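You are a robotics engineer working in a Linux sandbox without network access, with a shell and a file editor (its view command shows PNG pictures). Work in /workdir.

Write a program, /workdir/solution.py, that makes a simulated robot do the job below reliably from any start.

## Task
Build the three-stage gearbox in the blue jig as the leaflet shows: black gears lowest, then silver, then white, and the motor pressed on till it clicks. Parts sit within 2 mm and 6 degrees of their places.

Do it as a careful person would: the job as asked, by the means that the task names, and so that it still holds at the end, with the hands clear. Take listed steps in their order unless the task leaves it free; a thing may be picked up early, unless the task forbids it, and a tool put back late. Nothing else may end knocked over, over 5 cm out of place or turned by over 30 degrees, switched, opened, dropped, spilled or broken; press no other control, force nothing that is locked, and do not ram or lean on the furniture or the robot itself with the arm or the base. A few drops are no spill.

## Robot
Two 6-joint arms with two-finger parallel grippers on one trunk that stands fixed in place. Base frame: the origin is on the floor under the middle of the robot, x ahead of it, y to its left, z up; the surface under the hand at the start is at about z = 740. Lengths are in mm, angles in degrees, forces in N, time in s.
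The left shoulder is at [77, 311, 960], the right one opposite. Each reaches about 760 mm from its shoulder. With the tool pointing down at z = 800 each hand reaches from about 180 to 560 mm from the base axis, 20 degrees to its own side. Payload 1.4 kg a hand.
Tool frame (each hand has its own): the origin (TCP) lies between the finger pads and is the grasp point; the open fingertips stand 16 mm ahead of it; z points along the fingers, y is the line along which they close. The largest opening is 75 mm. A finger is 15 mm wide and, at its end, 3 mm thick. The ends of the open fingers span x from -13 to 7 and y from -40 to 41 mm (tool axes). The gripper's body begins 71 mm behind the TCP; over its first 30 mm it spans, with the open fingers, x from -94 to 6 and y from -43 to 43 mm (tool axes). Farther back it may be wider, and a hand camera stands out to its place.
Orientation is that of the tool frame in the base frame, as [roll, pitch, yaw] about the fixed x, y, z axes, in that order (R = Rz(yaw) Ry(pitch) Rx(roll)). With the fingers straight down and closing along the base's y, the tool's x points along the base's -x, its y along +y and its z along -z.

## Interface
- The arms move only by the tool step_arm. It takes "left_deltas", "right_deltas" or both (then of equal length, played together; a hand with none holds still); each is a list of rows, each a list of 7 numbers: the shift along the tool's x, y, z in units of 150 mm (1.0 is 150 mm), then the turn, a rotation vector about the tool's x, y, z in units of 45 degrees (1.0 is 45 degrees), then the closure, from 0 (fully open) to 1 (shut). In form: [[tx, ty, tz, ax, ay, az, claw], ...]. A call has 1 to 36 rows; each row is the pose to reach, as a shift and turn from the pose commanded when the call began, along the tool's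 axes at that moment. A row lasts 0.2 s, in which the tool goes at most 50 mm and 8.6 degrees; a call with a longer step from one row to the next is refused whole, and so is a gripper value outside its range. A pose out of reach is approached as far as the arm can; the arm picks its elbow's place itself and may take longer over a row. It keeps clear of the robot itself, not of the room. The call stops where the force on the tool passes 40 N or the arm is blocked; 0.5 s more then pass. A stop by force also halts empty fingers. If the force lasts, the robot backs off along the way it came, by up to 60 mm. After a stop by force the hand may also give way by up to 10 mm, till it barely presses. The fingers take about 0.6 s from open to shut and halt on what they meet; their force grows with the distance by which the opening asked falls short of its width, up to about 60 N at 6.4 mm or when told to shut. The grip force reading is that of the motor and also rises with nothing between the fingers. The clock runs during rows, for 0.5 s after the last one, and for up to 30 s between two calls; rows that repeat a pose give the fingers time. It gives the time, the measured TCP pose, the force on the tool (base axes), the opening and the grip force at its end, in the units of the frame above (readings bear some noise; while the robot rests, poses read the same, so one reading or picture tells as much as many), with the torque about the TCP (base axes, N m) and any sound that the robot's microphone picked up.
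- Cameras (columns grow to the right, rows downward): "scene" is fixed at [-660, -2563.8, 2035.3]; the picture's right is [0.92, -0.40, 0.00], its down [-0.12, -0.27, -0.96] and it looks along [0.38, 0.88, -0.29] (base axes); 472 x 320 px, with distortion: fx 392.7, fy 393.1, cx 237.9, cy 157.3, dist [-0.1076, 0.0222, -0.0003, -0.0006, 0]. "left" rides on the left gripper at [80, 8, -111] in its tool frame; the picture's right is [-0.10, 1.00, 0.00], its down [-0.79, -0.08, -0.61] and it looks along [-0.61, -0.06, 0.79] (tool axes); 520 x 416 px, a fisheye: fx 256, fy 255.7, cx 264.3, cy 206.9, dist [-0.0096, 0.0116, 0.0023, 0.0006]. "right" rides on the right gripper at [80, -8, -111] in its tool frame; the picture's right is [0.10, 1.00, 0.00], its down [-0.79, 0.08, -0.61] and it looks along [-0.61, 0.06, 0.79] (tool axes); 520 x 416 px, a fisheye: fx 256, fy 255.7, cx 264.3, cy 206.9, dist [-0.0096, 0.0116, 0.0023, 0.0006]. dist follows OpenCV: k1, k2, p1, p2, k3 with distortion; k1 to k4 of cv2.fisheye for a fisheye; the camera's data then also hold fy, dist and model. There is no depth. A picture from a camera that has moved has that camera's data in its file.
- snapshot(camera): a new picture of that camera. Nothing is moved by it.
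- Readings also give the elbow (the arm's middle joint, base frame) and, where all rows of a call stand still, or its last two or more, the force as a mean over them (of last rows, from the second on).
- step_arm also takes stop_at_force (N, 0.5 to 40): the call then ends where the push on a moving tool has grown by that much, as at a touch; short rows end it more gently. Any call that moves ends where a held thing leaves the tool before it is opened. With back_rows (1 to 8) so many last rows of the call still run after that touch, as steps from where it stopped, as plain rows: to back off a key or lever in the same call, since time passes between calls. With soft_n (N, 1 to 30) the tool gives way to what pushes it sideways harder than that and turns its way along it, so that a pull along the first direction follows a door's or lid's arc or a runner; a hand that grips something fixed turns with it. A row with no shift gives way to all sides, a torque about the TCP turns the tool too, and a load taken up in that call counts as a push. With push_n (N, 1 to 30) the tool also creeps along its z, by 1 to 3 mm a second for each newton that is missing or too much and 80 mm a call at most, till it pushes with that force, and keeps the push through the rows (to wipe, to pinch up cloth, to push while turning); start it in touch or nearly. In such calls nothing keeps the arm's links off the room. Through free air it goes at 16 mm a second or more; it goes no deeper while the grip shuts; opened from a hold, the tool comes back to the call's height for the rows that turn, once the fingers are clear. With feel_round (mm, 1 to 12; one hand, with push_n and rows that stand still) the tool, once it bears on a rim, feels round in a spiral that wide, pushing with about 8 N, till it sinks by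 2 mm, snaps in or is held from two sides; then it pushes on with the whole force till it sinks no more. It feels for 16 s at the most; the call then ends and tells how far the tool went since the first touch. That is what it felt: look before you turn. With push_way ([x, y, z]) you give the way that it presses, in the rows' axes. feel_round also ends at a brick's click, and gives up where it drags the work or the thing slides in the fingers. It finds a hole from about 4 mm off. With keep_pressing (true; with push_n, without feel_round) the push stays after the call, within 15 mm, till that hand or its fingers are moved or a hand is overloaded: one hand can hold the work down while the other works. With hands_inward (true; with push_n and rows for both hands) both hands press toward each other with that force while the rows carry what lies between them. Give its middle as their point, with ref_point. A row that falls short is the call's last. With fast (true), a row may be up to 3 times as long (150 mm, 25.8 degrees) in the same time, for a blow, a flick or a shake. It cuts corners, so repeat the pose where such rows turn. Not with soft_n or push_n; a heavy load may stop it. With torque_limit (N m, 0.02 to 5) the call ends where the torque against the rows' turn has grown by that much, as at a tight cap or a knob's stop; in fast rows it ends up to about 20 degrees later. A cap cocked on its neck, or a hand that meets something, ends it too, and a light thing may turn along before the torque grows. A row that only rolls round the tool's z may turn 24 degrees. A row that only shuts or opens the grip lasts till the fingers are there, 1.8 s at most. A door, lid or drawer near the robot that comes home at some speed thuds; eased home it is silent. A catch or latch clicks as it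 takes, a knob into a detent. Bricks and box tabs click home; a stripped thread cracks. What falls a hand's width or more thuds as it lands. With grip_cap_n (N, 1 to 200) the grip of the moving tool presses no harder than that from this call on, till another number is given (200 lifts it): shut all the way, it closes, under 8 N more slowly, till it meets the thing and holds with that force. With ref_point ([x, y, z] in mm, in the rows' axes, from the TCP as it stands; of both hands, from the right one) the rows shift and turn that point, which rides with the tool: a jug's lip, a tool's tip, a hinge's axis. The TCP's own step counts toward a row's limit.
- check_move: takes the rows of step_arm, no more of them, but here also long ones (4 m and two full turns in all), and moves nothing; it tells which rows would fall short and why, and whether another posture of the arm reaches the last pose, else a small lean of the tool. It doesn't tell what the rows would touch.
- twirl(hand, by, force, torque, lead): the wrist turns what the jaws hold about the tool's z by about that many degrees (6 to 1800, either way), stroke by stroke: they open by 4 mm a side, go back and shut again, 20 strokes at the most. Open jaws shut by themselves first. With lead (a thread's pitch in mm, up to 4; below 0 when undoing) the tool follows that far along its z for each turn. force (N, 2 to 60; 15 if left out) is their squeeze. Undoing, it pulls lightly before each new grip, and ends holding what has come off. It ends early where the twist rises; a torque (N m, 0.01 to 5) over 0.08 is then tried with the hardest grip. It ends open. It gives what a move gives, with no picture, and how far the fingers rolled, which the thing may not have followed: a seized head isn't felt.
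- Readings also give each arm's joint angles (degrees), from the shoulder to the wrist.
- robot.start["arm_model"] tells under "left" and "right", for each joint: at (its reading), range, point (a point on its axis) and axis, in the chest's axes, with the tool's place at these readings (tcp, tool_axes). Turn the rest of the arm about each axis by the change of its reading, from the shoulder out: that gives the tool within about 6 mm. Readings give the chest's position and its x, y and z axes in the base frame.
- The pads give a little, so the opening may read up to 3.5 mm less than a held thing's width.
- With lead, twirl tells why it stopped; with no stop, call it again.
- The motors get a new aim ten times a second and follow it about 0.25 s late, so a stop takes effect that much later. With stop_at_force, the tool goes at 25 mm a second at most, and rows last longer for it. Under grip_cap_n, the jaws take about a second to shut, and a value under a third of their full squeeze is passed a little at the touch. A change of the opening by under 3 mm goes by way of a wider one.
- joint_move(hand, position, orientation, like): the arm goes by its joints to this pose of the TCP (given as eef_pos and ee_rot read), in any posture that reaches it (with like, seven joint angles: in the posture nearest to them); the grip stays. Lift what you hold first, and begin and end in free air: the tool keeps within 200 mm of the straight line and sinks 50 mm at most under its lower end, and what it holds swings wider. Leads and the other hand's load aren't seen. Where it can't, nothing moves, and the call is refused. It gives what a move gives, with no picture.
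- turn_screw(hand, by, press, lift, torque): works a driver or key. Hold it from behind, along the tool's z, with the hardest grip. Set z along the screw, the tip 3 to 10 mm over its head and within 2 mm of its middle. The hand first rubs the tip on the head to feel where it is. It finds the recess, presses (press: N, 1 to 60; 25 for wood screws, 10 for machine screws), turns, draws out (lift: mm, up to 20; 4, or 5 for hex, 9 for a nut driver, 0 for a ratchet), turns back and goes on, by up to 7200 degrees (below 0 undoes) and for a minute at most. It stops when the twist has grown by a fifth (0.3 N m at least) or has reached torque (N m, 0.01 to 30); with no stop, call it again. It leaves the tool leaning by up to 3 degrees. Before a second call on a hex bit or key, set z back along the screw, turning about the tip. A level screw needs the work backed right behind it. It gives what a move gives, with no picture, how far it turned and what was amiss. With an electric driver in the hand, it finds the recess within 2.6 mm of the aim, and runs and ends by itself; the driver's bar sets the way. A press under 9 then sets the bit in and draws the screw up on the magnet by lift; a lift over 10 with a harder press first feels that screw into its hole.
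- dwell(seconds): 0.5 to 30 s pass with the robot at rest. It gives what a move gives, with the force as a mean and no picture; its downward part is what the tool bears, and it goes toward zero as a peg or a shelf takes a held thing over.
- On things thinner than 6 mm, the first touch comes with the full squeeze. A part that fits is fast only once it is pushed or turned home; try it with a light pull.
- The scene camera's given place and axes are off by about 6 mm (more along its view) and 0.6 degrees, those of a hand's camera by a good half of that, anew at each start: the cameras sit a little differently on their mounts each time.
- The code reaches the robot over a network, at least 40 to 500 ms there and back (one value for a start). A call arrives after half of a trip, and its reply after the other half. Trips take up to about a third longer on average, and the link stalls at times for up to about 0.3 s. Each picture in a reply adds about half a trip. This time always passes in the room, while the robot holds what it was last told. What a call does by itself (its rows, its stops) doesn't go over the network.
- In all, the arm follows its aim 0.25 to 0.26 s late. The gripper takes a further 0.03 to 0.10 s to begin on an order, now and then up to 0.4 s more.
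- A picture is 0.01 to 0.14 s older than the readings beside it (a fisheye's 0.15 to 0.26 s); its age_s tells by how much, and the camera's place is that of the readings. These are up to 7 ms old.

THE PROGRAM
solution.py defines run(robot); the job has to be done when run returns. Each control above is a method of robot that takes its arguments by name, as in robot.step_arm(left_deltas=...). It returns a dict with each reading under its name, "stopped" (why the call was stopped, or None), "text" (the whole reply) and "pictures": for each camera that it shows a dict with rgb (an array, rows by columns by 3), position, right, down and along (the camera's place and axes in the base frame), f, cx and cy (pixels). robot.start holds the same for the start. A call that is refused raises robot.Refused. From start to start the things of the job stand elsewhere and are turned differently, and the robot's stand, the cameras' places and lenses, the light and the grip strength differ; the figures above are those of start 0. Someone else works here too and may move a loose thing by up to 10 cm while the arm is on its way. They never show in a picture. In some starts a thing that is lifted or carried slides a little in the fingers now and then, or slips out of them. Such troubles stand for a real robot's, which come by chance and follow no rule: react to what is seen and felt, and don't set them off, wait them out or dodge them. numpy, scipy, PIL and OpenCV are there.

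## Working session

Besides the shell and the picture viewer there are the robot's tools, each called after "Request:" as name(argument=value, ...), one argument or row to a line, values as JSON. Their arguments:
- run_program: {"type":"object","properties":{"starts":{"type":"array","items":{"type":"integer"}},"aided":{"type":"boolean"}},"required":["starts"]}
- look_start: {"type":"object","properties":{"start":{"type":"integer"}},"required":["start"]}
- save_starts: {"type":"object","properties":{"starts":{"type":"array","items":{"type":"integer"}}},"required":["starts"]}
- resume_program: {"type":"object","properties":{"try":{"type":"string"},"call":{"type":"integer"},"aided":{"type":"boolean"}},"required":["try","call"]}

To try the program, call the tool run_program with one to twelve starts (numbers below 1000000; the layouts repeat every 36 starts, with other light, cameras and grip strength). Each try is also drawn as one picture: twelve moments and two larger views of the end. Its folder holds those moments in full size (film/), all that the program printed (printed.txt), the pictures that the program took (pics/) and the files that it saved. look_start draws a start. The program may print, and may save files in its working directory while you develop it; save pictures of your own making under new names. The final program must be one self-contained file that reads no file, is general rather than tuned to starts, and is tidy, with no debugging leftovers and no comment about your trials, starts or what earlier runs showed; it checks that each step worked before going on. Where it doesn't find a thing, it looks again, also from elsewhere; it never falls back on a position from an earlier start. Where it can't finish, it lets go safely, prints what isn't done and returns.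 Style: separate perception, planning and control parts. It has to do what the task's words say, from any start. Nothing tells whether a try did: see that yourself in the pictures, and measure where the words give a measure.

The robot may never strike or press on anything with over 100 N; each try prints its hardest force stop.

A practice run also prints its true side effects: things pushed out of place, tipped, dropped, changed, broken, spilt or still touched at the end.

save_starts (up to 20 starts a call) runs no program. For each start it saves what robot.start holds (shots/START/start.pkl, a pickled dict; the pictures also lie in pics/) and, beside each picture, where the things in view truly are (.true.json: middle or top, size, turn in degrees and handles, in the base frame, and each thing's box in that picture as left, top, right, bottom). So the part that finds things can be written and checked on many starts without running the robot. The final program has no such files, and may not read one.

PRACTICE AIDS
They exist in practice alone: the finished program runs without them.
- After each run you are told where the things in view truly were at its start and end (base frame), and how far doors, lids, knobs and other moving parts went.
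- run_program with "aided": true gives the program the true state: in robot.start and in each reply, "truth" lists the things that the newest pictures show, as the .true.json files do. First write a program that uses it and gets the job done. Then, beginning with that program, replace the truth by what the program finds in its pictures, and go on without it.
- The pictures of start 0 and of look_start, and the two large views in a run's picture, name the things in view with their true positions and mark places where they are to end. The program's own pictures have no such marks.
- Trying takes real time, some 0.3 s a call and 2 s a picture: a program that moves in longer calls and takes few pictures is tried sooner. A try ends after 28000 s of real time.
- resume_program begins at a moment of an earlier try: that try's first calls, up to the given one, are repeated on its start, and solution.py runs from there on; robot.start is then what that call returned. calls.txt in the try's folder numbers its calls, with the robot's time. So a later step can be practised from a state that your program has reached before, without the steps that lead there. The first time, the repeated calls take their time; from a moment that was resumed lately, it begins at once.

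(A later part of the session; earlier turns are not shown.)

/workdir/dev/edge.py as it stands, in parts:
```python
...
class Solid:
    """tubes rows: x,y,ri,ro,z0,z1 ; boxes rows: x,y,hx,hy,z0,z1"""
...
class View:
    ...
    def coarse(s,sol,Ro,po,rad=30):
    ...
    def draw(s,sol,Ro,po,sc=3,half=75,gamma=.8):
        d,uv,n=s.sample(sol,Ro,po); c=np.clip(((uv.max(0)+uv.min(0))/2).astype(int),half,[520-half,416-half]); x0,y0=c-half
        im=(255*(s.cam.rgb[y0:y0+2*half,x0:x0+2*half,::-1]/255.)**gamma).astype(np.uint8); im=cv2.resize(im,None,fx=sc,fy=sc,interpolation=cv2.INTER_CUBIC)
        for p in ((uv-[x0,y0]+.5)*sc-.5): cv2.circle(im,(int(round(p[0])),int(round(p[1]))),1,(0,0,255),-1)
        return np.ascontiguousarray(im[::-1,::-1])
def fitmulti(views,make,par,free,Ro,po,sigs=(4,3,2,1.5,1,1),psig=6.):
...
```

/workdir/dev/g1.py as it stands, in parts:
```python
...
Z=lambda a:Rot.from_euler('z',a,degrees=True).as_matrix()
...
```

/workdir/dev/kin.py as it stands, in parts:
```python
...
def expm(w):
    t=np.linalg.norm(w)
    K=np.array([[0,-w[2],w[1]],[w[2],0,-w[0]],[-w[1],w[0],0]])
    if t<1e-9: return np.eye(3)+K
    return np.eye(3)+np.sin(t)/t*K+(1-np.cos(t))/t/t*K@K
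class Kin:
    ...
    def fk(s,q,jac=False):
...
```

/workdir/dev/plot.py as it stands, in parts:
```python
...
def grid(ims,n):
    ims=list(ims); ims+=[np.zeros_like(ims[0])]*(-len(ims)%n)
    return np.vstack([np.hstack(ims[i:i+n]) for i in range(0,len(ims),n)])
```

Request:
run_program(
  starts=[0,1,36,37],
  aided=true,
)

```text
start 0: the program ran to its end; ended at 241 s after 122 calls; force stops 0; side effects: none; picture: runs/010_start0/film.png
truly, at the start (base frame, mm): gear cover middle [681.0, 350.0, 759.0], turned 10.0 degrees; ball bearing middle [493.0, -419.0, 744.0], turned 112.0 degrees; output spindle middle [394.0, 206.0, 776.0], turned 76.0 degrees; black planet gear middle [488.0, 138.0, 751.0], turned 33.0 degrees; black planet gear middle [643.0, -184.0, 745.0], turned -140.0 degrees; black planet gear middle [518.0, -230.0, 749.0], turned -10.0 degrees; black ring gear middle [332.0, -68.0, 752.0], turned 169.0 degrees; planet carrier middle [469.0, 322.0, 758.0], turned 57.0 degrees; silver planet gear middle [627.0, -2.0, 745.0], turned 75.0 degrees; silver planet gear middle [314.0, -152.0, 745.0], turned -64.0 degrees; silver planet gear middle [394.0, -184.0, 745.0], turned 106.0 degrees; silver ring gear middle [349.0, -376.0, 750.0], turned -75.0 degrees; planet carrier middle [569.0, 277.0, 758.0], turned -47.0 degrees; white planet gear middle [460.0, 93.0, 745.0], turned -136.0 degrees; white planet gear middle [519.0, -353.0, 745.0], turned -23.0 degrees; white planet gear middle [342.0, -220.0, 745.0], turned 42.0 degrees
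truly, at the end (base frame, mm): ball bearing middle [493.0, -419.0, 744.0], turned 112.0 degrees; black planet gear middle [488.0, 138.0, 751.0], turned 33.0 degrees; black planet gear middle [643.0, -184.0, 745.0], turned -140.0 degrees; black planet gear middle [518.0, -230.0, 749.0], turned -10.0 degrees; black ring gear middle [332.0, -68.0, 752.0], turned 169.0 degrees; silver planet gear middle [627.0, -2.0, 745.0], turned 75.0 degrees; silver planet gear middle [314.0, -152.0, 745.0], turned -64.0 degrees; silver planet gear middle [394.0, -184.0, 745.0], turned 106.0 degrees; silver ring gear middle [349.0, -376.0, 750.0], turned -75.0 degrees; white planet gear middle [460.0, 93.0, 745.0], turned -136.0 degrees; white planet gear middle [519.0, -353.0, 745.0], turned -23.0 degrees; white planet gear middle [342.0, -220.0, 745.0], turned 42.0 degrees; white ring gear middle [502.0, -502.0, 750.0], turned 171.0 degrees; geared motor middle [622.0, 87.0, 778.0], turned -88.0 degrees; gear tray middle [522.0, -198.0, 746.0], turned -88.0 degrees; leaflet middle [781.0, -20.0, 873.0], turned -86.0 degrees

start 1: the program ran to its end; ended at 256 s after 122 calls; force stops 0; side effects: none; picture: runs/010_start1/film.png
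truly, at the start (base frame, mm): gear cover middle [627.0, 133.0, 759.0], turned -158.0 degrees; ball bearing middle [523.0, -516.0, 744.0], turned 47.0 degrees; output spindle middle [366.0, -279.0, 770.0], turned -82.0 degrees; black planet gear middle [616.0, -576.0, 745.0], turned 17.0 degrees; black planet gear middle [323.0, -488.0, 745.0], turned -7.0 degrees; black planet gear middle [326.0, -106.0, 745.0], turned -70.0 degrees; black ring gear middle [525.0, -60.0, 752.0], turned -37.0 degrees; planet carrier middle [445.0, 52.0, 758.0], turned 68.0 degrees; silver planet gear middle [367.0, -377.0, 745.0], turned -117.0 degrees; silver planet gear middle [284.0, -633.0, 745.0], turned -141.0 degrees; silver planet gear middle [381.0, -598.0, 745.0], turned 176.0 degrees; silver ring gear middle [277.0, -337.0, 750.0], turned -33.0 degrees; planet carrier middle [343.0, 55.0, 758.0], turned -60.0 degrees; white planet gear middle [305.0, -212.0, 745.0], turned 161.0 degrees; white planet gear middle [268.0, -108.0, 745.0], turned -157.0 degrees; white planet gear middle [452.0, -502.0, 745.0], turned -58.0 degrees
truly, at the end (base frame, mm): gear cover middle [627.0, 133.0, 759.0], turned -158.0 degrees; ball bearing middle [523.0, -516.0, 744.0], turned 47.0 degrees; output spindle middle [366.0, -279.0, 770.0], turned -82.0 degrees; black planet gear middle [616.0, -576.0, 745.0], turned 17.0 degrees; black planet gear middle [323.0, -488.0, 745.0], turned -7.0 degrees; black planet gear middle [326.0, -106.0, 745.0], turned -70.0 degrees; black ring gear middle [525.0, -60.0, 752.0], turned -37.0 degrees; planet carrier middle [445.0, 52.0, 758.0], turned 68.0 degrees; silver planet gear middle [367.0, -377.0, 745.0], turned -117.0 degrees; silver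 planet gear middle [284.0, -633.0, 745.0], turned -141.0 degrees; silver planet gear middle [381.0, -598.0, 745.0], turned 176.0 degrees; silver ring gear middle [277.0, -337.0, 750.0], turned -33.0 degrees; planet carrier middle [343.0, 55.0, 758.0], turned -60.0 degrees; white planet gear middle [305.0, -212.0, 745.0], turned 161.0 degrees; white planet gear middle [268.0, -108.0, 745.0], turned -157.0 degrees; white planet gear middle [452.0, -502.0, 745.0], turned -58.0 degrees

start 36: the program ran to its end; ended at 250 s after 122 calls; force stops 0; side effects: none; picture: runs/010_start36/film.png
truly, at the start (base frame, mm): gear cover middle [681.0, 350.0, 759.0], turned 10.0 degrees; ball bearing middle [493.0, -419.0, 744.0], turned 112.0 degrees; output spindle middle [394.0, 206.0, 776.0], turned 76.0 degrees; black planet gear middle [488.0, 138.0, 751.0], turned 33.0 degrees; black planet gear middle [643.0, -184.0, 745.0], turned -140.0 degrees; black planet gear middle [518.0, -230.0, 749.0], turned -10.0 degrees; black ring gear middle [332.0, -68.0, 752.0], turned 169.0 degrees; planet carrier middle [469.0, 322.0, 758.0], turned 57.0 degrees; silver planet gear middle [627.0, -2.0, 745.0], turned 75.0 degrees; silver planet gear middle [314.0, -152.0, 745.0], turned -64.0 degrees; silver planet gear middle [394.0, -184.0, 745.0], turned 106.0 degrees; silver ring gear middle [349.0, -376.0, 750.0], turned -75.0 degrees; planet carrier middle [569.0, 277.0, 758.0], turned -47.0 degrees; white planet gear middle [460.0, 93.0, 745.0], turned -136.0 degrees; white planet gear middle [519.0, -353.0, 745.0], turned -23.0 degrees; white planet gear middle [342.0, -220.0, 745.0], turned 42.0 degrees
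truly, at the end (base frame, mm): ball bearing middle [493.0, -419.0, 744.0], turned 112.0 degrees; output spindle middle [394.0, 206.0, 776.0], turned 76.0 degrees; black planet gear middle [488.0, 138.0, 751.0], turned 33.0 degrees; black planet gear middle [643.0, -184.0, 745.0], turned -140.0 degrees; black planet gear middle [518.0, -230.0, 749.0], turned -10.0 degrees; black ring gear middle [332.0, -68.0, 752.0], turned 169.0 degrees; silver planet gear middle [627.0, -2.0, 745.0], turned 75.0 degrees; silver planet gear middle [314.0, -152.0, 745.0], turned -64.0 degrees; silver planet gear middle [394.0, -184.0, 745.0], turned 106.0 degrees; silver ring gear middle [349.0, -376.0, 750.0], turned -75.0 degrees; white planet gear middle [460.0, 93.0, 745.0], turned -136.0 degrees; white planet gear middle [519.0, -353.0, 745.0], turned -23.0 degrees; white planet gear middle [342.0, -220.0, 745.0], turned 42.0 degrees; white ring gear middle [502.0, -502.0, 750.0], turned 171.0 degrees; geared motor middle [622.0, 87.0, 778.0], turned -88.0 degrees; gear tray middle [522.0, -198.0, 746.0], turned -88.0 degrees

start 37: the program ran to its end; ended at 289 s after 122 calls; force stops 0; side effects: none; picture: runs/010_start37/film.png
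truly, at the start (base frame, mm): gear cover middle [627.0, 133.0, 759.0], turned -158.0 degrees; ball bearing middle [523.0, -516.0, 744.0], turned 47.0 degrees; output spindle middle [366.0, -279.0, 770.0], turned -82.0 degrees; black planet gear middle [616.0, -576.0, 745.0], turned 17.0 degrees; black planet gear middle [323.0, -488.0, 745.0], turned -7.0 degrees; black planet gear middle [326.0, -106.0, 745.0], turned -70.0 degrees; black ring gear middle [525.0, -60.0, 752.0], turned -37.0 degrees; planet carrier middle [445.0, 52.0, 758.0], turned 68.0 degrees; silver planet gear middle [367.0, -377.0, 745.0], turned -117.0 degrees; silver planet gear middle [284.0, -633.0, 745.0], turned -141.0 degrees; silver planet gear middle [381.0, -598.0, 745.0], turned 176.0 degrees; silver ring gear middle [277.0, -337.0, 750.0], turned -33.0 degrees; planet carrier middle [343.0, 55.0, 758.0], turned -60.0 degrees; white planet gear middle [305.0, -212.0, 745.0], turned 161.0 degrees; white planet gear middle [268.0, -108.0, 745.0], turned -157.0 degrees; white planet gear middle [452.0, -502.0, 745.0], turned -58.0 degrees
truly, at the end (base frame, mm): gear cover middle [627.0, 133.0, 759.0], turned -158.0 degrees; ball bearing middle [523.0, -516.0, 744.0], turned 47.0 degrees; output spindle middle [366.0, -279.0, 770.0], turned -82.0 degrees; black planet gear middle [616.0, -576.0, 745.0], turned 17.0 degrees; black planet gear middle [323.0, -488.0, 745.0], turned -7.0 degrees; black planet gear middle [326.0, -106.0, 745.0], turned -70.0 degrees; black ring gear middle [525.0, -60.0, 752.0], turned -37.0 degrees; planet carrier middle [445.0, 52.0, 758.0], turned 68.0 degrees; silver planet gear middle [367.0, -377.0, 745.0], turned -117.0 degrees; silver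 planet gear middle [284.0, -633.0, 745.0], turned -141.0 degrees; silver planet gear middle [381.0, -598.0, 745.0], turned 176.0 degrees; silver ring gear middle [277.0, -337.0, 750.0], turned -33.0 degrees; planet carrier middle [343.0, 55.0, 758.0], turned -60.0 degrees; white planet gear middle [305.0, -212.0, 745.0], turned 161.0 degrees; white planet gear middle [268.0, -108.0, 745.0], turned -157.0 degrees; white planet gear middle [452.0, -502.0, 745.0], turned -58.0 degrees
```

```bash
cd /workdir; cat > dev/g4.py <<'E'
from g2 import *
import sys
PJ=dict(t=8.3,h=47.7,ri=21.6,ro=29,e=34,re=6.6,sx=56,sy=42,rs=3.8,hx=63,hy=49)
def jig2(p):
    z=p['t']; h=p['h']
    return Solid([(0,0,p['ri'],p['ro'],z,h)]+[(s*p['e'],0,0,p['re'],z,h) for s in(-1,1)],[(0,0,p['hx'],p['hy'],0,z)],skip=[(0,'ib')])
def job(s):
    log,st=pickle.load(open(f'runs/010_start{s}/log.pkl','rb'))
    po=np.array([480,3,740.] if s%36==0 else [430,-142,740.]); Ro=Z(91 if s%36==0 else 90)
    out=[];ims=[]; prev={}
    for l in log:
        v=View(l[2]); best=None
        for init in ([np.median(prev[l[1]],0)] if len(prev.get(l[1],[]))>3 else [np.zeros(6)]):
            v.set(init); v.coarse(jig2(PJ),Ro,po,rad=25 if not init.any() else 14)
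            _,m=fitmulti([v],jig2,PJ,[],Ro,po,sigs=(5,4,3,2,1.5,1,1),psig=40)
        if m<.3: prev.setdefault(l[1],[]).append(v.x.copy())
        out.append((l[1],l[3],l[4],v.cam.R.copy(),v.cam.p.copy(),m,v.R0,v.p0,l[5],v.x.copy())); ims.append(v.draw(jig2(PJ),Ro,po,sc=1,half=90))
    pickle.dump((out,st,Ro,po),open(f'dev/cal{s}.pkl','wb')); cv2.imwrite(f'view/cal{s}.png',grid(ims,10))
    print(s,np.array([o[5] for o in out]).round(2))
if __name__=='__main__':
    from multiprocessing import Pool
    Pool(2).map(job,[0,1,36,37])
E
export OMP_NUM_THREADS=1 OPENBLAS_NUM_THREADS=1; time python3 dev/g4.py
cat > dev/g5.py <<'E'
import sys,pickle; sys.path.insert(0,'dev')
from kin import *; from scipy.optimize import least_squares
np.set_printoptions(precision=2,suppress=True,linewidth=220)
def grav(K,q):
    p,R,J=K.fk(q,True); a=np.radians(q)
    # lever arms (m) of forearm middle and hand about each joint
    hand=p+R@[-44,0,-130.]; Jh=J[:3]*180/np.pi+np.cross(J[3:].T,hand-p).T
    return -Jh[2]/1000
def model(K,q,qc,x,terms):
    dq=x[:6].copy(); i=18
    g=grav(K,q)
    if 'g' in terms: dq=dq+x[i:i+6]*g*10; i+=6
    if 'b' in terms: dq=dq+x[i:i+6]*np.clip((qc-q)/np.array([.3,1,.7,.5,.5,.5]),-1,1); i+=6
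    if 's' in terms: dq=dq+x[i:i+6]*np.tanh(g*100); i+=6
    if 'k' in terms: dq=dq+x[i:i+6]*(q-np.array([0,30,80,50,90,0]))/50; i+=6
    return dq
def run(s,n,terms,show=False):
    out,st,Ro,po=pickle.load(open(f'dev/cal{s}.pkl','rb')); K=Kin(st,n); D=[o for o in out if o[0]==n and o[5]<.3]
    def f(x):
        r=[]
        for _,q,qc,Rc,pc,m,R0,p0,rd,_x in D:
            p,R=K.fk(q); Rm=R.T@R0; pm=R.T@(p0-p)
            p,R=K.fk(q+model(K,q,qc,x,terms))
            Rcam=R@expm(np.radians(x[6:9]))@Rm; pcam=p+R@(pm+x[9:12])
            Rj=expm(np.radians(x[12:15]))@Ro; pj=po+x[15:18]+[0,0,30]
            e=Rc.T@(po+[0,0,30]-pc)-Rcam.T@(pj-pcam); w=Rot.from_matrix((Rc.T@Ro)@(Rcam.T@Rj).T).as_rotvec(degrees=True)
            r.append(np.r_[e*[1,1,.5],w*2])
        return np.r_[np.ravel(r),x[:6]/10,x[6:9],x[9:12]/10,x[12:14]*10,x[14]/100,x[15:17]/100,x[17]*3,x[18:]/5]
    r=least_squares(f,np.zeros(18+6*len(terms)),loss='soft_l1',f_scale=.5); E=r.fun[:6*len(D)].reshape(-1,6)/[1,1,.5,2,2,2]
    print(s,n,terms,len(D),'mad',np.median(abs(E),0)*1.48)
    if show: print('   dq',r.x[:6],'mount',r.x[6:12],'jig',r.x[12:18],'rest',r.x[18:])
    return r,E,D,K
if __name__=='__main__':
  for s in (0,36,1,37):
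    for n in('right','left'):
        for t in('','g','gb'): run(s,n,t,t=='gb')
E
time python3 dev/g5.py
```

```text
1 [0.23 0.16 0.25 0.27 0.34 0.15 0.17 0.2  0.15 0.17 0.16 0.21 0.18 0.2  0.17 0.3  0.16 0.16 0.2  0.14 0.14 0.24 0.17 0.19 0.29 0.16 0.19 0.17 0.26 0.15 0.2  0.22 0.18 0.31 0.27 0.25 0.2  0.16 0.21
 0.23 0.25 0.24 0.21 0.16 0.24 0.21 0.18 0.24 0.25 0.17 0.2  0.23 0.26 0.2  0.26 0.2  0.34 0.33 0.26 0.32]
36 [0.15 0.17 0.16 0.14 0.15 0.16 0.17 0.28 0.25 0.15 0.14 0.16 0.3  0.15 0.22 0.17 0.18 0.19 0.16 0.27 0.26 0.23 0.24 0.16 0.16 0.18 0.22 0.16 0.16 0.16 0.18 0.22 0.14 0.25 0.18 0.28 0.3  0.16 0.31
 0.18 0.22 0.19 0.19 0.16 0.29 0.19 0.18 0.16 0.2  0.19 0.13 0.2  0.27 0.34 0.25 0.24 0.21 0.17 0.18 0.17]
0 [0.15 0.19 0.12 0.14 0.19 0.13 0.15 0.29 0.24 0.2  0.2  0.15 0.26 0.15 0.27 0.17 0.25 0.24 0.21 0.31 0.27 0.3  0.31 0.22 0.11 0.23 0.25 0.17 0.15 0.18 0.22 0.24 0.16 0.3  0.21 0.29 0.34 0.21 0.35
 0.19 0.22 0.19 0.19 0.16 0.25 0.24 0.19 0.17 0.3  0.22 0.17 0.24 0.27 0.29 0.35 0.26 0.22 0.22 0.14 0.24]
37 [0.16 0.19 0.18 0.24 0.25 0.16 0.15 0.19 0.14 0.16 0.14 0.19 0.16 0.15 0.15 0.25 0.14 0.22 0.14 0.14 0.13 0.17 0.2  0.18 0.27 0.16 0.16 0.19 0.22 0.16 0.2  0.2  0.16 0.36 0.27 0.19 0.18 0.12 0.24
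 0.16 0.25 0.29 0.18 0.16 0.21 0.19 0.17 0.19 0.23 0.19 0.19 0.2  0.24 0.16 0.25 0.16 0.29 0.29 0.28 0.41]
0 right  28 mad [1.21 0.71 0.75 0.19 0.12 0.13]
0 right g 28 mad [1.34 0.63 0.66 0.15 0.13 0.13]
0 right gb 28 mad [0.65 0.37 0.51 0.13 0.14 0.12]
   dq [-0.97 -0.26  0.27 -1.54 -1.64  1.55] mount [ 0.08 -0.01  0.02  2.44 -0.2  -1.43] jig [ 0.74  0.02 -1.41  4.22 -0.04 -0.01] rest [ 0.    0.06 -0.1   0.74  1.49  0.   -0.17 -0.05 -0.03 -0.06 -0.09 -0.09]
0 left  25 mad [0.87 1.24 0.95 0.27 0.19 0.12]
0 left g 25 mad [0.92 1.07 1.06 0.24 0.22 0.11]
0 left gb 25 mad [0.33 0.68 0.51 0.25 0.21 0.1 ]
   dq [-0.59 -0.74  1.66  2.08  0.88 -0.33] mount [-0.11  0.09  0.01  0.43 -0.69 -1.67] jig [-0.13  0.06 -0.04 -9.94  1.69 -0.  ] rest [ 0.    0.09 -0.4   0.67  1.12 -0.   -0.17 -0.12 -0.04  0.01 -0.1  -0.08]
36 right  29 mad [1.24 0.85 0.82 0.12 0.16 0.15]
36 right g 29 mad [1.11 0.88 0.79 0.09 0.17 0.15]
36 right gb 29 mad [0.54 0.36 0.89 0.09 0.16 0.07]
   dq [-0.83 -0.66  0.67 -1.62 -1.57  1.23] mount [-0.26  0.01  0.05 -0.76 -2.   -3.79] jig [ 0.62  0.02 -1.33  2.47 -0.37 -0.01] rest [ 0.    0.07 -0.08  0.62  1.27 -0.01 -0.16 -0.08 -0.06 -0.04 -0.11 -0.13]
36 left  27 mad [0.92 1.04 0.51 0.22 0.21 0.11]
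36 left g 27 mad [0.89 0.92 0.81 0.18 0.19 0.1 ]
36 left gb 27 mad [0.44 0.51 0.63 0.18 0.16 0.11]
   dq [-1.22  0.25  0.78  1.63  0.69  0.05] mount [ 0.2  -0.23 -0.01 -1.48  0.56 -0.93] jig [-0.41  0.07  0.46 -5.79  3.51 -0.01] rest [ 0.   -0.02 -0.15  0.46  0.47 -0.   -0.19 -0.12 -0.01 -0.02 -0.07 -0.12]
1 right  28 mad [1.48 0.79 0.78 0.21 0.24 0.16]
1 right g 28 mad [0.98 0.72 0.52 0.16 0.2  0.1 ]
1 right gb 28 mad [0.55 0.29 0.46 0.17 0.1  0.1 ]
   dq [-0.32  0.57 -1.34  2.41 -0.35 -1.7 ] mount [-0.3  -0.05  0.03  2.8  -3.04 -1.62] jig [  0.39   0.02  -0.36 -13.98  -7.48   0.01] rest [ 0.   -0.06  0.46  0.46  1.06 -0.   -0.21 -0.1  -0.03 -0.08 -0.08 -0.1 ]
1 left  26 mad [0.94 0.68 0.73 0.18 0.21 0.09]
1 left g 26 mad [1.01 0.67 0.61 0.14 0.2  0.09]
1 left gb 26 mad [0.45 0.53 0.61 0.13 0.18 0.08]
   dq [-0.61 -0.19 -0.63 -2.5   0.81 -0.14] mount [-0.08  0.03  0.03  1.96 -0.33 -2.73] jig [-0.57  0.03  0.59 11.69 -5.11 -0.01] rest [-0.    0.04  0.17 -0.04  0.87 -0.   -0.18 -0.1  -0.08 -0.11 -0.09 -0.08]
37 right  30 mad [1.31 0.64 0.8  0.23 0.2  0.18]
37 right g 30 mad [0.73 0.68 0.79 0.17 0.16 0.15]
37 right gb 30 mad [0.36 0.37 0.43 0.14 0.14 0.12]
   dq [-0.15  0.63 -1.29  2.44 -0.45 -1.77] mount [-0.05  0.23  0.05  7.73 -4.14 -5.81] jig [  0.38   0.01  -0.2  -13.4   -6.72   0.  ] rest [-0.   -0.06  0.35  0.58  1.35  0.   -0.23 -0.1  -0.02 -0.1  -0.07 -0.15]
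37 left  28 mad [0.71 0.57 0.83 0.17 0.28 0.1 ]
37 left g 28 mad [0.82 0.56 1.   0.14 0.2  0.1 ]
37 left gb 28 mad [0.54 0.35 0.77 0.14 0.11 0.09]
   dq [-0.39  0.5  -0.4  -2.64  0.96 -0.21] mount [-0.17 -0.06 -0.02 -2.76  0.7  -0.93] jig [-0.45  0.02  0.39 11.06 -8.14 -0.01] rest [ 0.   -0.04  0.01  0.25  1.41  0.   -0.17 -0.09 -0.06 -0.07 -0.05 -0.09]
real	0m18.784s
user	0m34.708s
sys	0m0.812s

real	2m56.028s
user	2m55.902s
sys	0m0.060s
```

```bash
cd /workdir
cat > dev/g6.py <<'E'
import sys,pickle; sys.path.insert(0,'dev')
from kin import *; from g5 import grav
def prep(s,n):
    out,st,Ro,po=pickle.load(open(f'dev/cal{s}.pkl','rb')); K=Kin(st,n); rows=[]
    D=[o for o in out if o[0]==n]
    from g5 import run
    x=np.zeros(6)
    for it in range(3):
        rows=[]
        for k,(_,q,qc,Rc,pc,m,R0,p0,rd,_x) in enumerate(D):
            if m>.28: continue
            p,R=K.fk(q); Rm=R.T@R0; pm=R.T@(p0-p); p,R,J=K.fk(q+x,True); Rcam=R@Rm; pcam=p+R@pm; c=po+[0,0,30]
            w=Rot.from_matrix(Rc@Rcam.T).as_rotvec(); v=pc-pcam+np.cross(w,c-pcam)
            Jc=np.vstack([J[:3]+np.cross(J[3:].T,c-p).T*np.pi/180,J[3:]])
            M=np.vstack([np.c_[np.cross(R.T,c-pcam).T*np.pi/180,R],np.c_[R,0*R]])
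            ray=(c-pcam)/np.linalg.norm(c-pcam); W=np.eye(6); W[:3,:3]-=.6*np.outer(ray,ray); W[3:,3:]*=2
            rows.append((W@np.r_[v,np.degrees(w)],W@Jc,W@M,W,q,qc,grav(K,q),k))
        A=np.vstack([np.c_[r[1],r[2],r[3]] for r in rows]); y=np.concatenate([r[0] for r in rows])
        if it<2: x=x+np.linalg.lstsq(np.vstack([A,np.diag([.1]*6+[2]*3+[.3]*3+[.01]*3+[.3]*3)]),np.r_[y,np.zeros(18)],rcond=None)[0][:6]
    return rows
DZ=np.array([.35,1.2,.8,.65,.65,.65])
T={'g':lambda r:r[6]*10,'e':lambda r:(r[5]-r[4])/DZ,'b':lambda r:np.tanh(3*(r[5]-r[4])/DZ),'s':lambda r:np.tanh(r[6]*300+(r[5]-r[4])/DZ),'d':lambda r:np.sign(r[5]-r[4])*(r[7]%2),'k':lambda r:(r[4]-np.array([0,30,80,50,90,0]))/50,'c':lambda r:np.cos(np.radians(r[4]))}
P=[prep(s,n) for s in(0,36,1,37) for n in('right','left')]
for terms in('','g','ge','gb','gd','ged','gbd','geb','ges','gek','gekc'):
    res=[];X=[]
    for rows in P:
        A=np.vstack([np.c_[r[1],r[2],r[3],*[r[1]*T[t](r) for t in terms]] for r in rows]); y=np.concatenate([r[0] for r in rows])
        Rg=np.diag([.1]*6+[1]*3+[.1]*3+[.01]*3+[.3]*3+[.5]*6*len(terms)); w=np.ones(len(y))
        for _ in range(5):
            H=np.linalg.inv((A.T*w)@A+Rg**2); x=H@(A.T*w)@y; e=y-A@x; w=1/(1+(e/.7)**2)
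        loo=[]
        for i in range(len(rows)):
            sl=slice(6*i,6*i+6); loo.append(np.linalg.solve(np.eye(6)-A[sl]@H@(A[sl].T*w[sl]),e[sl]))
        res+=loo; X.append(x[18:])
    print(terms,np.median(abs(np.array(res)),0)*1.48,np.mean(X,0),'sd',np.std(X,0) if len(terms)==2 else '')
# stiffness
for n in('right','left'):
  for s in (0,1,36):
    out,st,Ro,po=pickle.load(open(f'dev/cal{s}.pkl','rb')); K=Kin(st,n); tau=[];dq=[]
    for o in out:
        if o[0]!=n: continue
        J=K.fk(o[1],True)[2]; tau.append(J[:3].T@o[8][n+'_force']*180/np.pi/1000+J[3:].T@o[8][n+'_wrist_torque']); dq.append(np.radians(o[1]-o[2]))
    tau=np.array(tau);dq=np.array(dq); f=[np.polyfit(dq[:,j],tau[:,j],1) for j in range(6)]
    print(n,s,'kp',np.array(f)[:,0],'bias',np.array(f)[:,1],'res',np.array([np.std(tau[:,j]-np.polyval(f[j],dq[:,j])) for j in range(6)]),'dz',np.degrees(abs(dq[1::2]).mean(0)),'mid',np.degrees(dq[::2].mean(0)))
E
time python3 dev/g6.py
```

```text
 [0.72 1.16 0.56 0.24 0.34 0.44] [] sd 
g [0.73 1.14 0.54 0.3  0.29 0.42] [ 0.   -0.11 -0.12  0.48  0.69  0.  ] sd 
ge [0.51 0.52 0.38 0.22 0.24 0.31] [ 0.   -0.02  0.01  0.32  0.63 -0.   -0.15 -0.08 -0.03 -0.04 -0.06 -0.13] sd [0.   0.03 0.16 0.27 0.34 0.   0.03 0.03 0.01 0.03 0.03 0.03]
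gb [0.52 0.55 0.45 0.22 0.27 0.3 ] [ 0.   -0.04 -0.07  0.41  0.55  0.   -0.16 -0.07 -0.03 -0.05 -0.07 -0.11] sd [0.   0.03 0.1  0.18 0.34 0.   0.02 0.02 0.01 0.02 0.02 0.04]
gd [0.52 0.54 0.41 0.25 0.28 0.31] [ 0.   -0.04  0.02  0.32  0.7   0.   -0.18 -0.08 -0.03 -0.04 -0.02 -0.12] sd [0.   0.05 0.2  0.31 0.28 0.   0.04 0.03 0.01 0.04 0.04 0.02]
ged [0.57 0.49 0.44 0.24 0.27 0.32] [ 0.   -0.03  0.    0.27  0.64 -0.   -0.11 -0.08 -0.04 -0.03 -0.05 -0.06 -0.06 -0.01  0.   -0.01  0.   -0.06] sd 
gbd [0.49 0.55 0.43 0.22 0.27 0.3 ] [ 0.   -0.03 -0.    0.31  0.65  0.   -0.08 -0.03 -0.02 -0.03 -0.05 -0.03 -0.1  -0.06 -0.01 -0.02  0.01 -0.09] sd 
geb [0.54 0.49 0.4  0.23 0.28 0.29] [ 0.   -0.01  0.02  0.33  0.65  0.   -0.13 -0.11 -0.05 -0.04 -0.04 -0.13 -0.03  0.02  0.01 -0.01 -0.03 -0.  ] sd 
ges [0.44 0.53 0.39 0.22 0.25 0.28] [ 0.   -0.03  0.03  0.34  0.39  0.   -0.06 -0.08 -0.03 -0.04 -0.1  -0.08 -0.14  0.02 -0.02  0.14  0.06 -0.06] sd 
gek [0.48 0.52 0.29 0.22 0.24 0.29] [ 0.    0.18 -0.03  0.51  0.15 -0.   -0.16 -0.07 -0.03 -0.04 -0.06 -0.12  0.08  0.18  0.46  0.24 -0.35  0.03] sd 
gekc [0.47 0.51 0.29 0.21 0.27 0.23] [ 0.    0.19 -0.02  0.44  0.1  -0.   -0.16 -0.07 -0.03 -0.04 -0.06 -0.1  -0.    0.22  0.32  0.3  -0.17  0.   -0.13  0.06 -0.21  0.12  0.22  0.2 ] sd 
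right 0 kp [ 32.6   17.84 100.41   1.11  -1.95   9.25] bias [-0.03  0.24  0.06  0.26 -0.   -0.04] res [0.49 1.09 1.27 1.35 0.16 0.2 ] dz [0.36 1.36 0.82 0.68 0.59 0.46] mid [ 0.06  0.29  0.28 -0.07  0.19  0.15]
right 1 kp [ 25.62  10.05  90.95 -26.38   2.66   4.39] bias [-0.08  0.06 -0.57 -0.06 -0.   -0.01] res [0.36 0.83 1.07 1.03 0.11 0.16] dz [0.39 1.12 0.82 0.83 0.61 0.61] mid [ 0.13  0.02  0.39 -0.14  0.05  0.06]
right 36 kp [ 37.6   19.72 131.05   3.14   1.34   9.41] bias [-0.03  0.01 -0.01  0.04  0.01 -0.05] res [0.32 1.17 1.25 1.3  0.11 0.16] dz [0.37 1.26 0.61 0.62 0.59 0.43] mid [0.07 0.19 0.08 0.04 0.18 0.11]
left 0 kp [38.6  -4.01 53.34  0.25  2.63 10.42] bias [ 0.09 -0.02 -0.18 -0.27 -0.04  0.01] res [0.46 1.02 1.62 1.48 0.13 0.2 ] dz [0.42 1.16 0.76 0.52 0.44 0.49] mid [ 0.07  0.43  0.02 -0.04  0.15  0.13]
left 1 kp [ 37.42 -10.41  68.92 -15.2    7.75  12.11] bias [ 0.    0.54  0.3   0.23 -0.01 -0.  ] res [0.47 1.21 1.58 1.56 0.14 0.19] dz [0.35 1.37 1.17 0.77 0.47 0.51] mid [ 0.07  0.28  0.03 -0.06  0.11  0.09]
left 36 kp [ 40.97  -3.13  90.19 -48.38  -2.57   6.96] bias [ 0.04 -0.16 -0.39 -0.39 -0.03 -0.02] res [0.41 1.11 1.44 1.44 0.13 0.19] dz [0.42 1.29 0.77 0.53 0.45 0.54] mid [ 0.06  0.21  0.03 -0.02  0.18  0.14]
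real	0m1.856s
user	0m1.568s
sys	0m0.126s
```

```bash
cd /workdir; ls -la . dev runs | head -120
```

```text
.:
total 44
drwxr-xr-x  8 agent agent 4096 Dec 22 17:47 .
drwxr-xr-x 22 root  root  4096 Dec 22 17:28 ..
drwxr-xr-x  2 agent agent 4096 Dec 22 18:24 dev
drwxr-xr-x  2 agent agent 4096 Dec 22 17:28 pics
drwxr-xr-x 19 agent agent 4096 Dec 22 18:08 runs
drwxr-xr-x 26 agent agent 4096 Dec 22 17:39 shots
-rw-r--r--  1 agent agent 6824 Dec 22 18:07 solution.py
drwxr-xr-x  3 agent agent 4096 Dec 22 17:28 start0
drwxr-xr-x  2 agent agent 4096 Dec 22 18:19 view

dev:
total 508
drwxr-xr-x 2 agent agent   4096 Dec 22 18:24 .
drwxr-xr-x 8 agent agent   4096 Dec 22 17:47 ..
-rw-r--r-- 1 agent agent    466 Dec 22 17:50 a2.py
-rw-r--r-- 1 agent agent   1590 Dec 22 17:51 a3.py
-rw-r--r-- 1 agent agent   2166 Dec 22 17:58 arm.py
-rw-r--r-- 1 agent agent   1782 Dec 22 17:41 base.py
-rw-r--r-- 1 agent agent 101826 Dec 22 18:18 cal0.pkl
-rw-r--r-- 1 agent agent 104205 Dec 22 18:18 cal1.pkl
-rw-r--r-- 1 agent agent 104205 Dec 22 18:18 cal36.pkl
-rw-r--r-- 1 agent agent 101826 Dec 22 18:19 cal37.pkl
-rw-r--r-- 1 agent agent   1028 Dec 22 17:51 cam.py
-rw-r--r-- 1 agent agent    520 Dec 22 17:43 e1.py
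-rw-r--r-- 1 agent agent   1516 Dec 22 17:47 e2.py
-rw-r--r-- 1 agent agent   1309 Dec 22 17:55 e3.py
-rw-r--r-- 1 agent agent   2791 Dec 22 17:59 e4.py
-rw-r--r-- 1 agent agent   1415 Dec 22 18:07 e5.py
-rw-r--r-- 1 agent agent   7072 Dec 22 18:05 edge.py
-rw-r--r-- 1 agent agent   1246 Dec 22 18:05 g1.py
-rw-r--r-- 1 agent agent   2123 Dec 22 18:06 g2.py
-rw-r--r-- 1 agent agent    281 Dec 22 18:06 g3.py
-rw-r--r-- 1 agent agent   1237 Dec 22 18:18 g4.py
-rw-r--r-- 1 agent agent   1888 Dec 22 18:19 g5.py
-rw-r--r-- 1 agent agent   2924 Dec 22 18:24 g6.py
-rw-r--r-- 1 agent agent   1461 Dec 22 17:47 kin.py
-rw-r--r-- 1 agent agent    981 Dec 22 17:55 plot.py
-rw-r--r-- 1 agent agent    615 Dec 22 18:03 sheet.py
-rw-r--r-- 1 agent agent    520 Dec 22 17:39 truth.py
-rw-r--r-- 1 agent agent    264 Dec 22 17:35 up.py

runs:
total 76
drwxr-xr-x 19 agent agent 4096 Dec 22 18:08 .
drwxr-xr-x  8 agent agent 4096 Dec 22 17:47 ..
drwxr-xr-x  3 agent agent 4096 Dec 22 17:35 002_start1
drwxr-xr-x  4 agent agent 4096 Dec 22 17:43 004_start0
drwxr-xr-x  4 agent agent 4096 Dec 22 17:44 005_start0
drwxr-xr-x  4 agent agent 4096 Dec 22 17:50 006_start0
drwxr-xr-x  4 agent agent 4096 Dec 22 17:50 006_start1
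drwxr-xr-x  4 agent agent 4096 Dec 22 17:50 006_start2
drwxr-xr-x  4 agent agent 4096 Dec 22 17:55 007_start0
drwxr-xr-x  4 agent agent 4096 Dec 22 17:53 007_start1
drwxr-xr-x  4 agent agent 4096 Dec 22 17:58 008_start1
drwxr-xr-x  4 agent agent 4096 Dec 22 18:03 009_start0
drwxr-xr-x  4 agent agent 4096 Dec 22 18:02 009_start1
drwxr-xr-x  4 agent agent 4096 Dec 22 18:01 009_start20
drwxr-xr-x  4 agent agent 4096 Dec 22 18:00 009_start9
drwxr-xr-x  4 agent agent 4096 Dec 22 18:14 010_start0
drwxr-xr-x  4 agent agent 4096 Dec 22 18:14 010_start1
drwxr-xr-x  4 agent agent 4096 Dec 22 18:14 010_start36
drwxr-xr-x  4 agent agent 4096 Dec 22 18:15 010_start37
```

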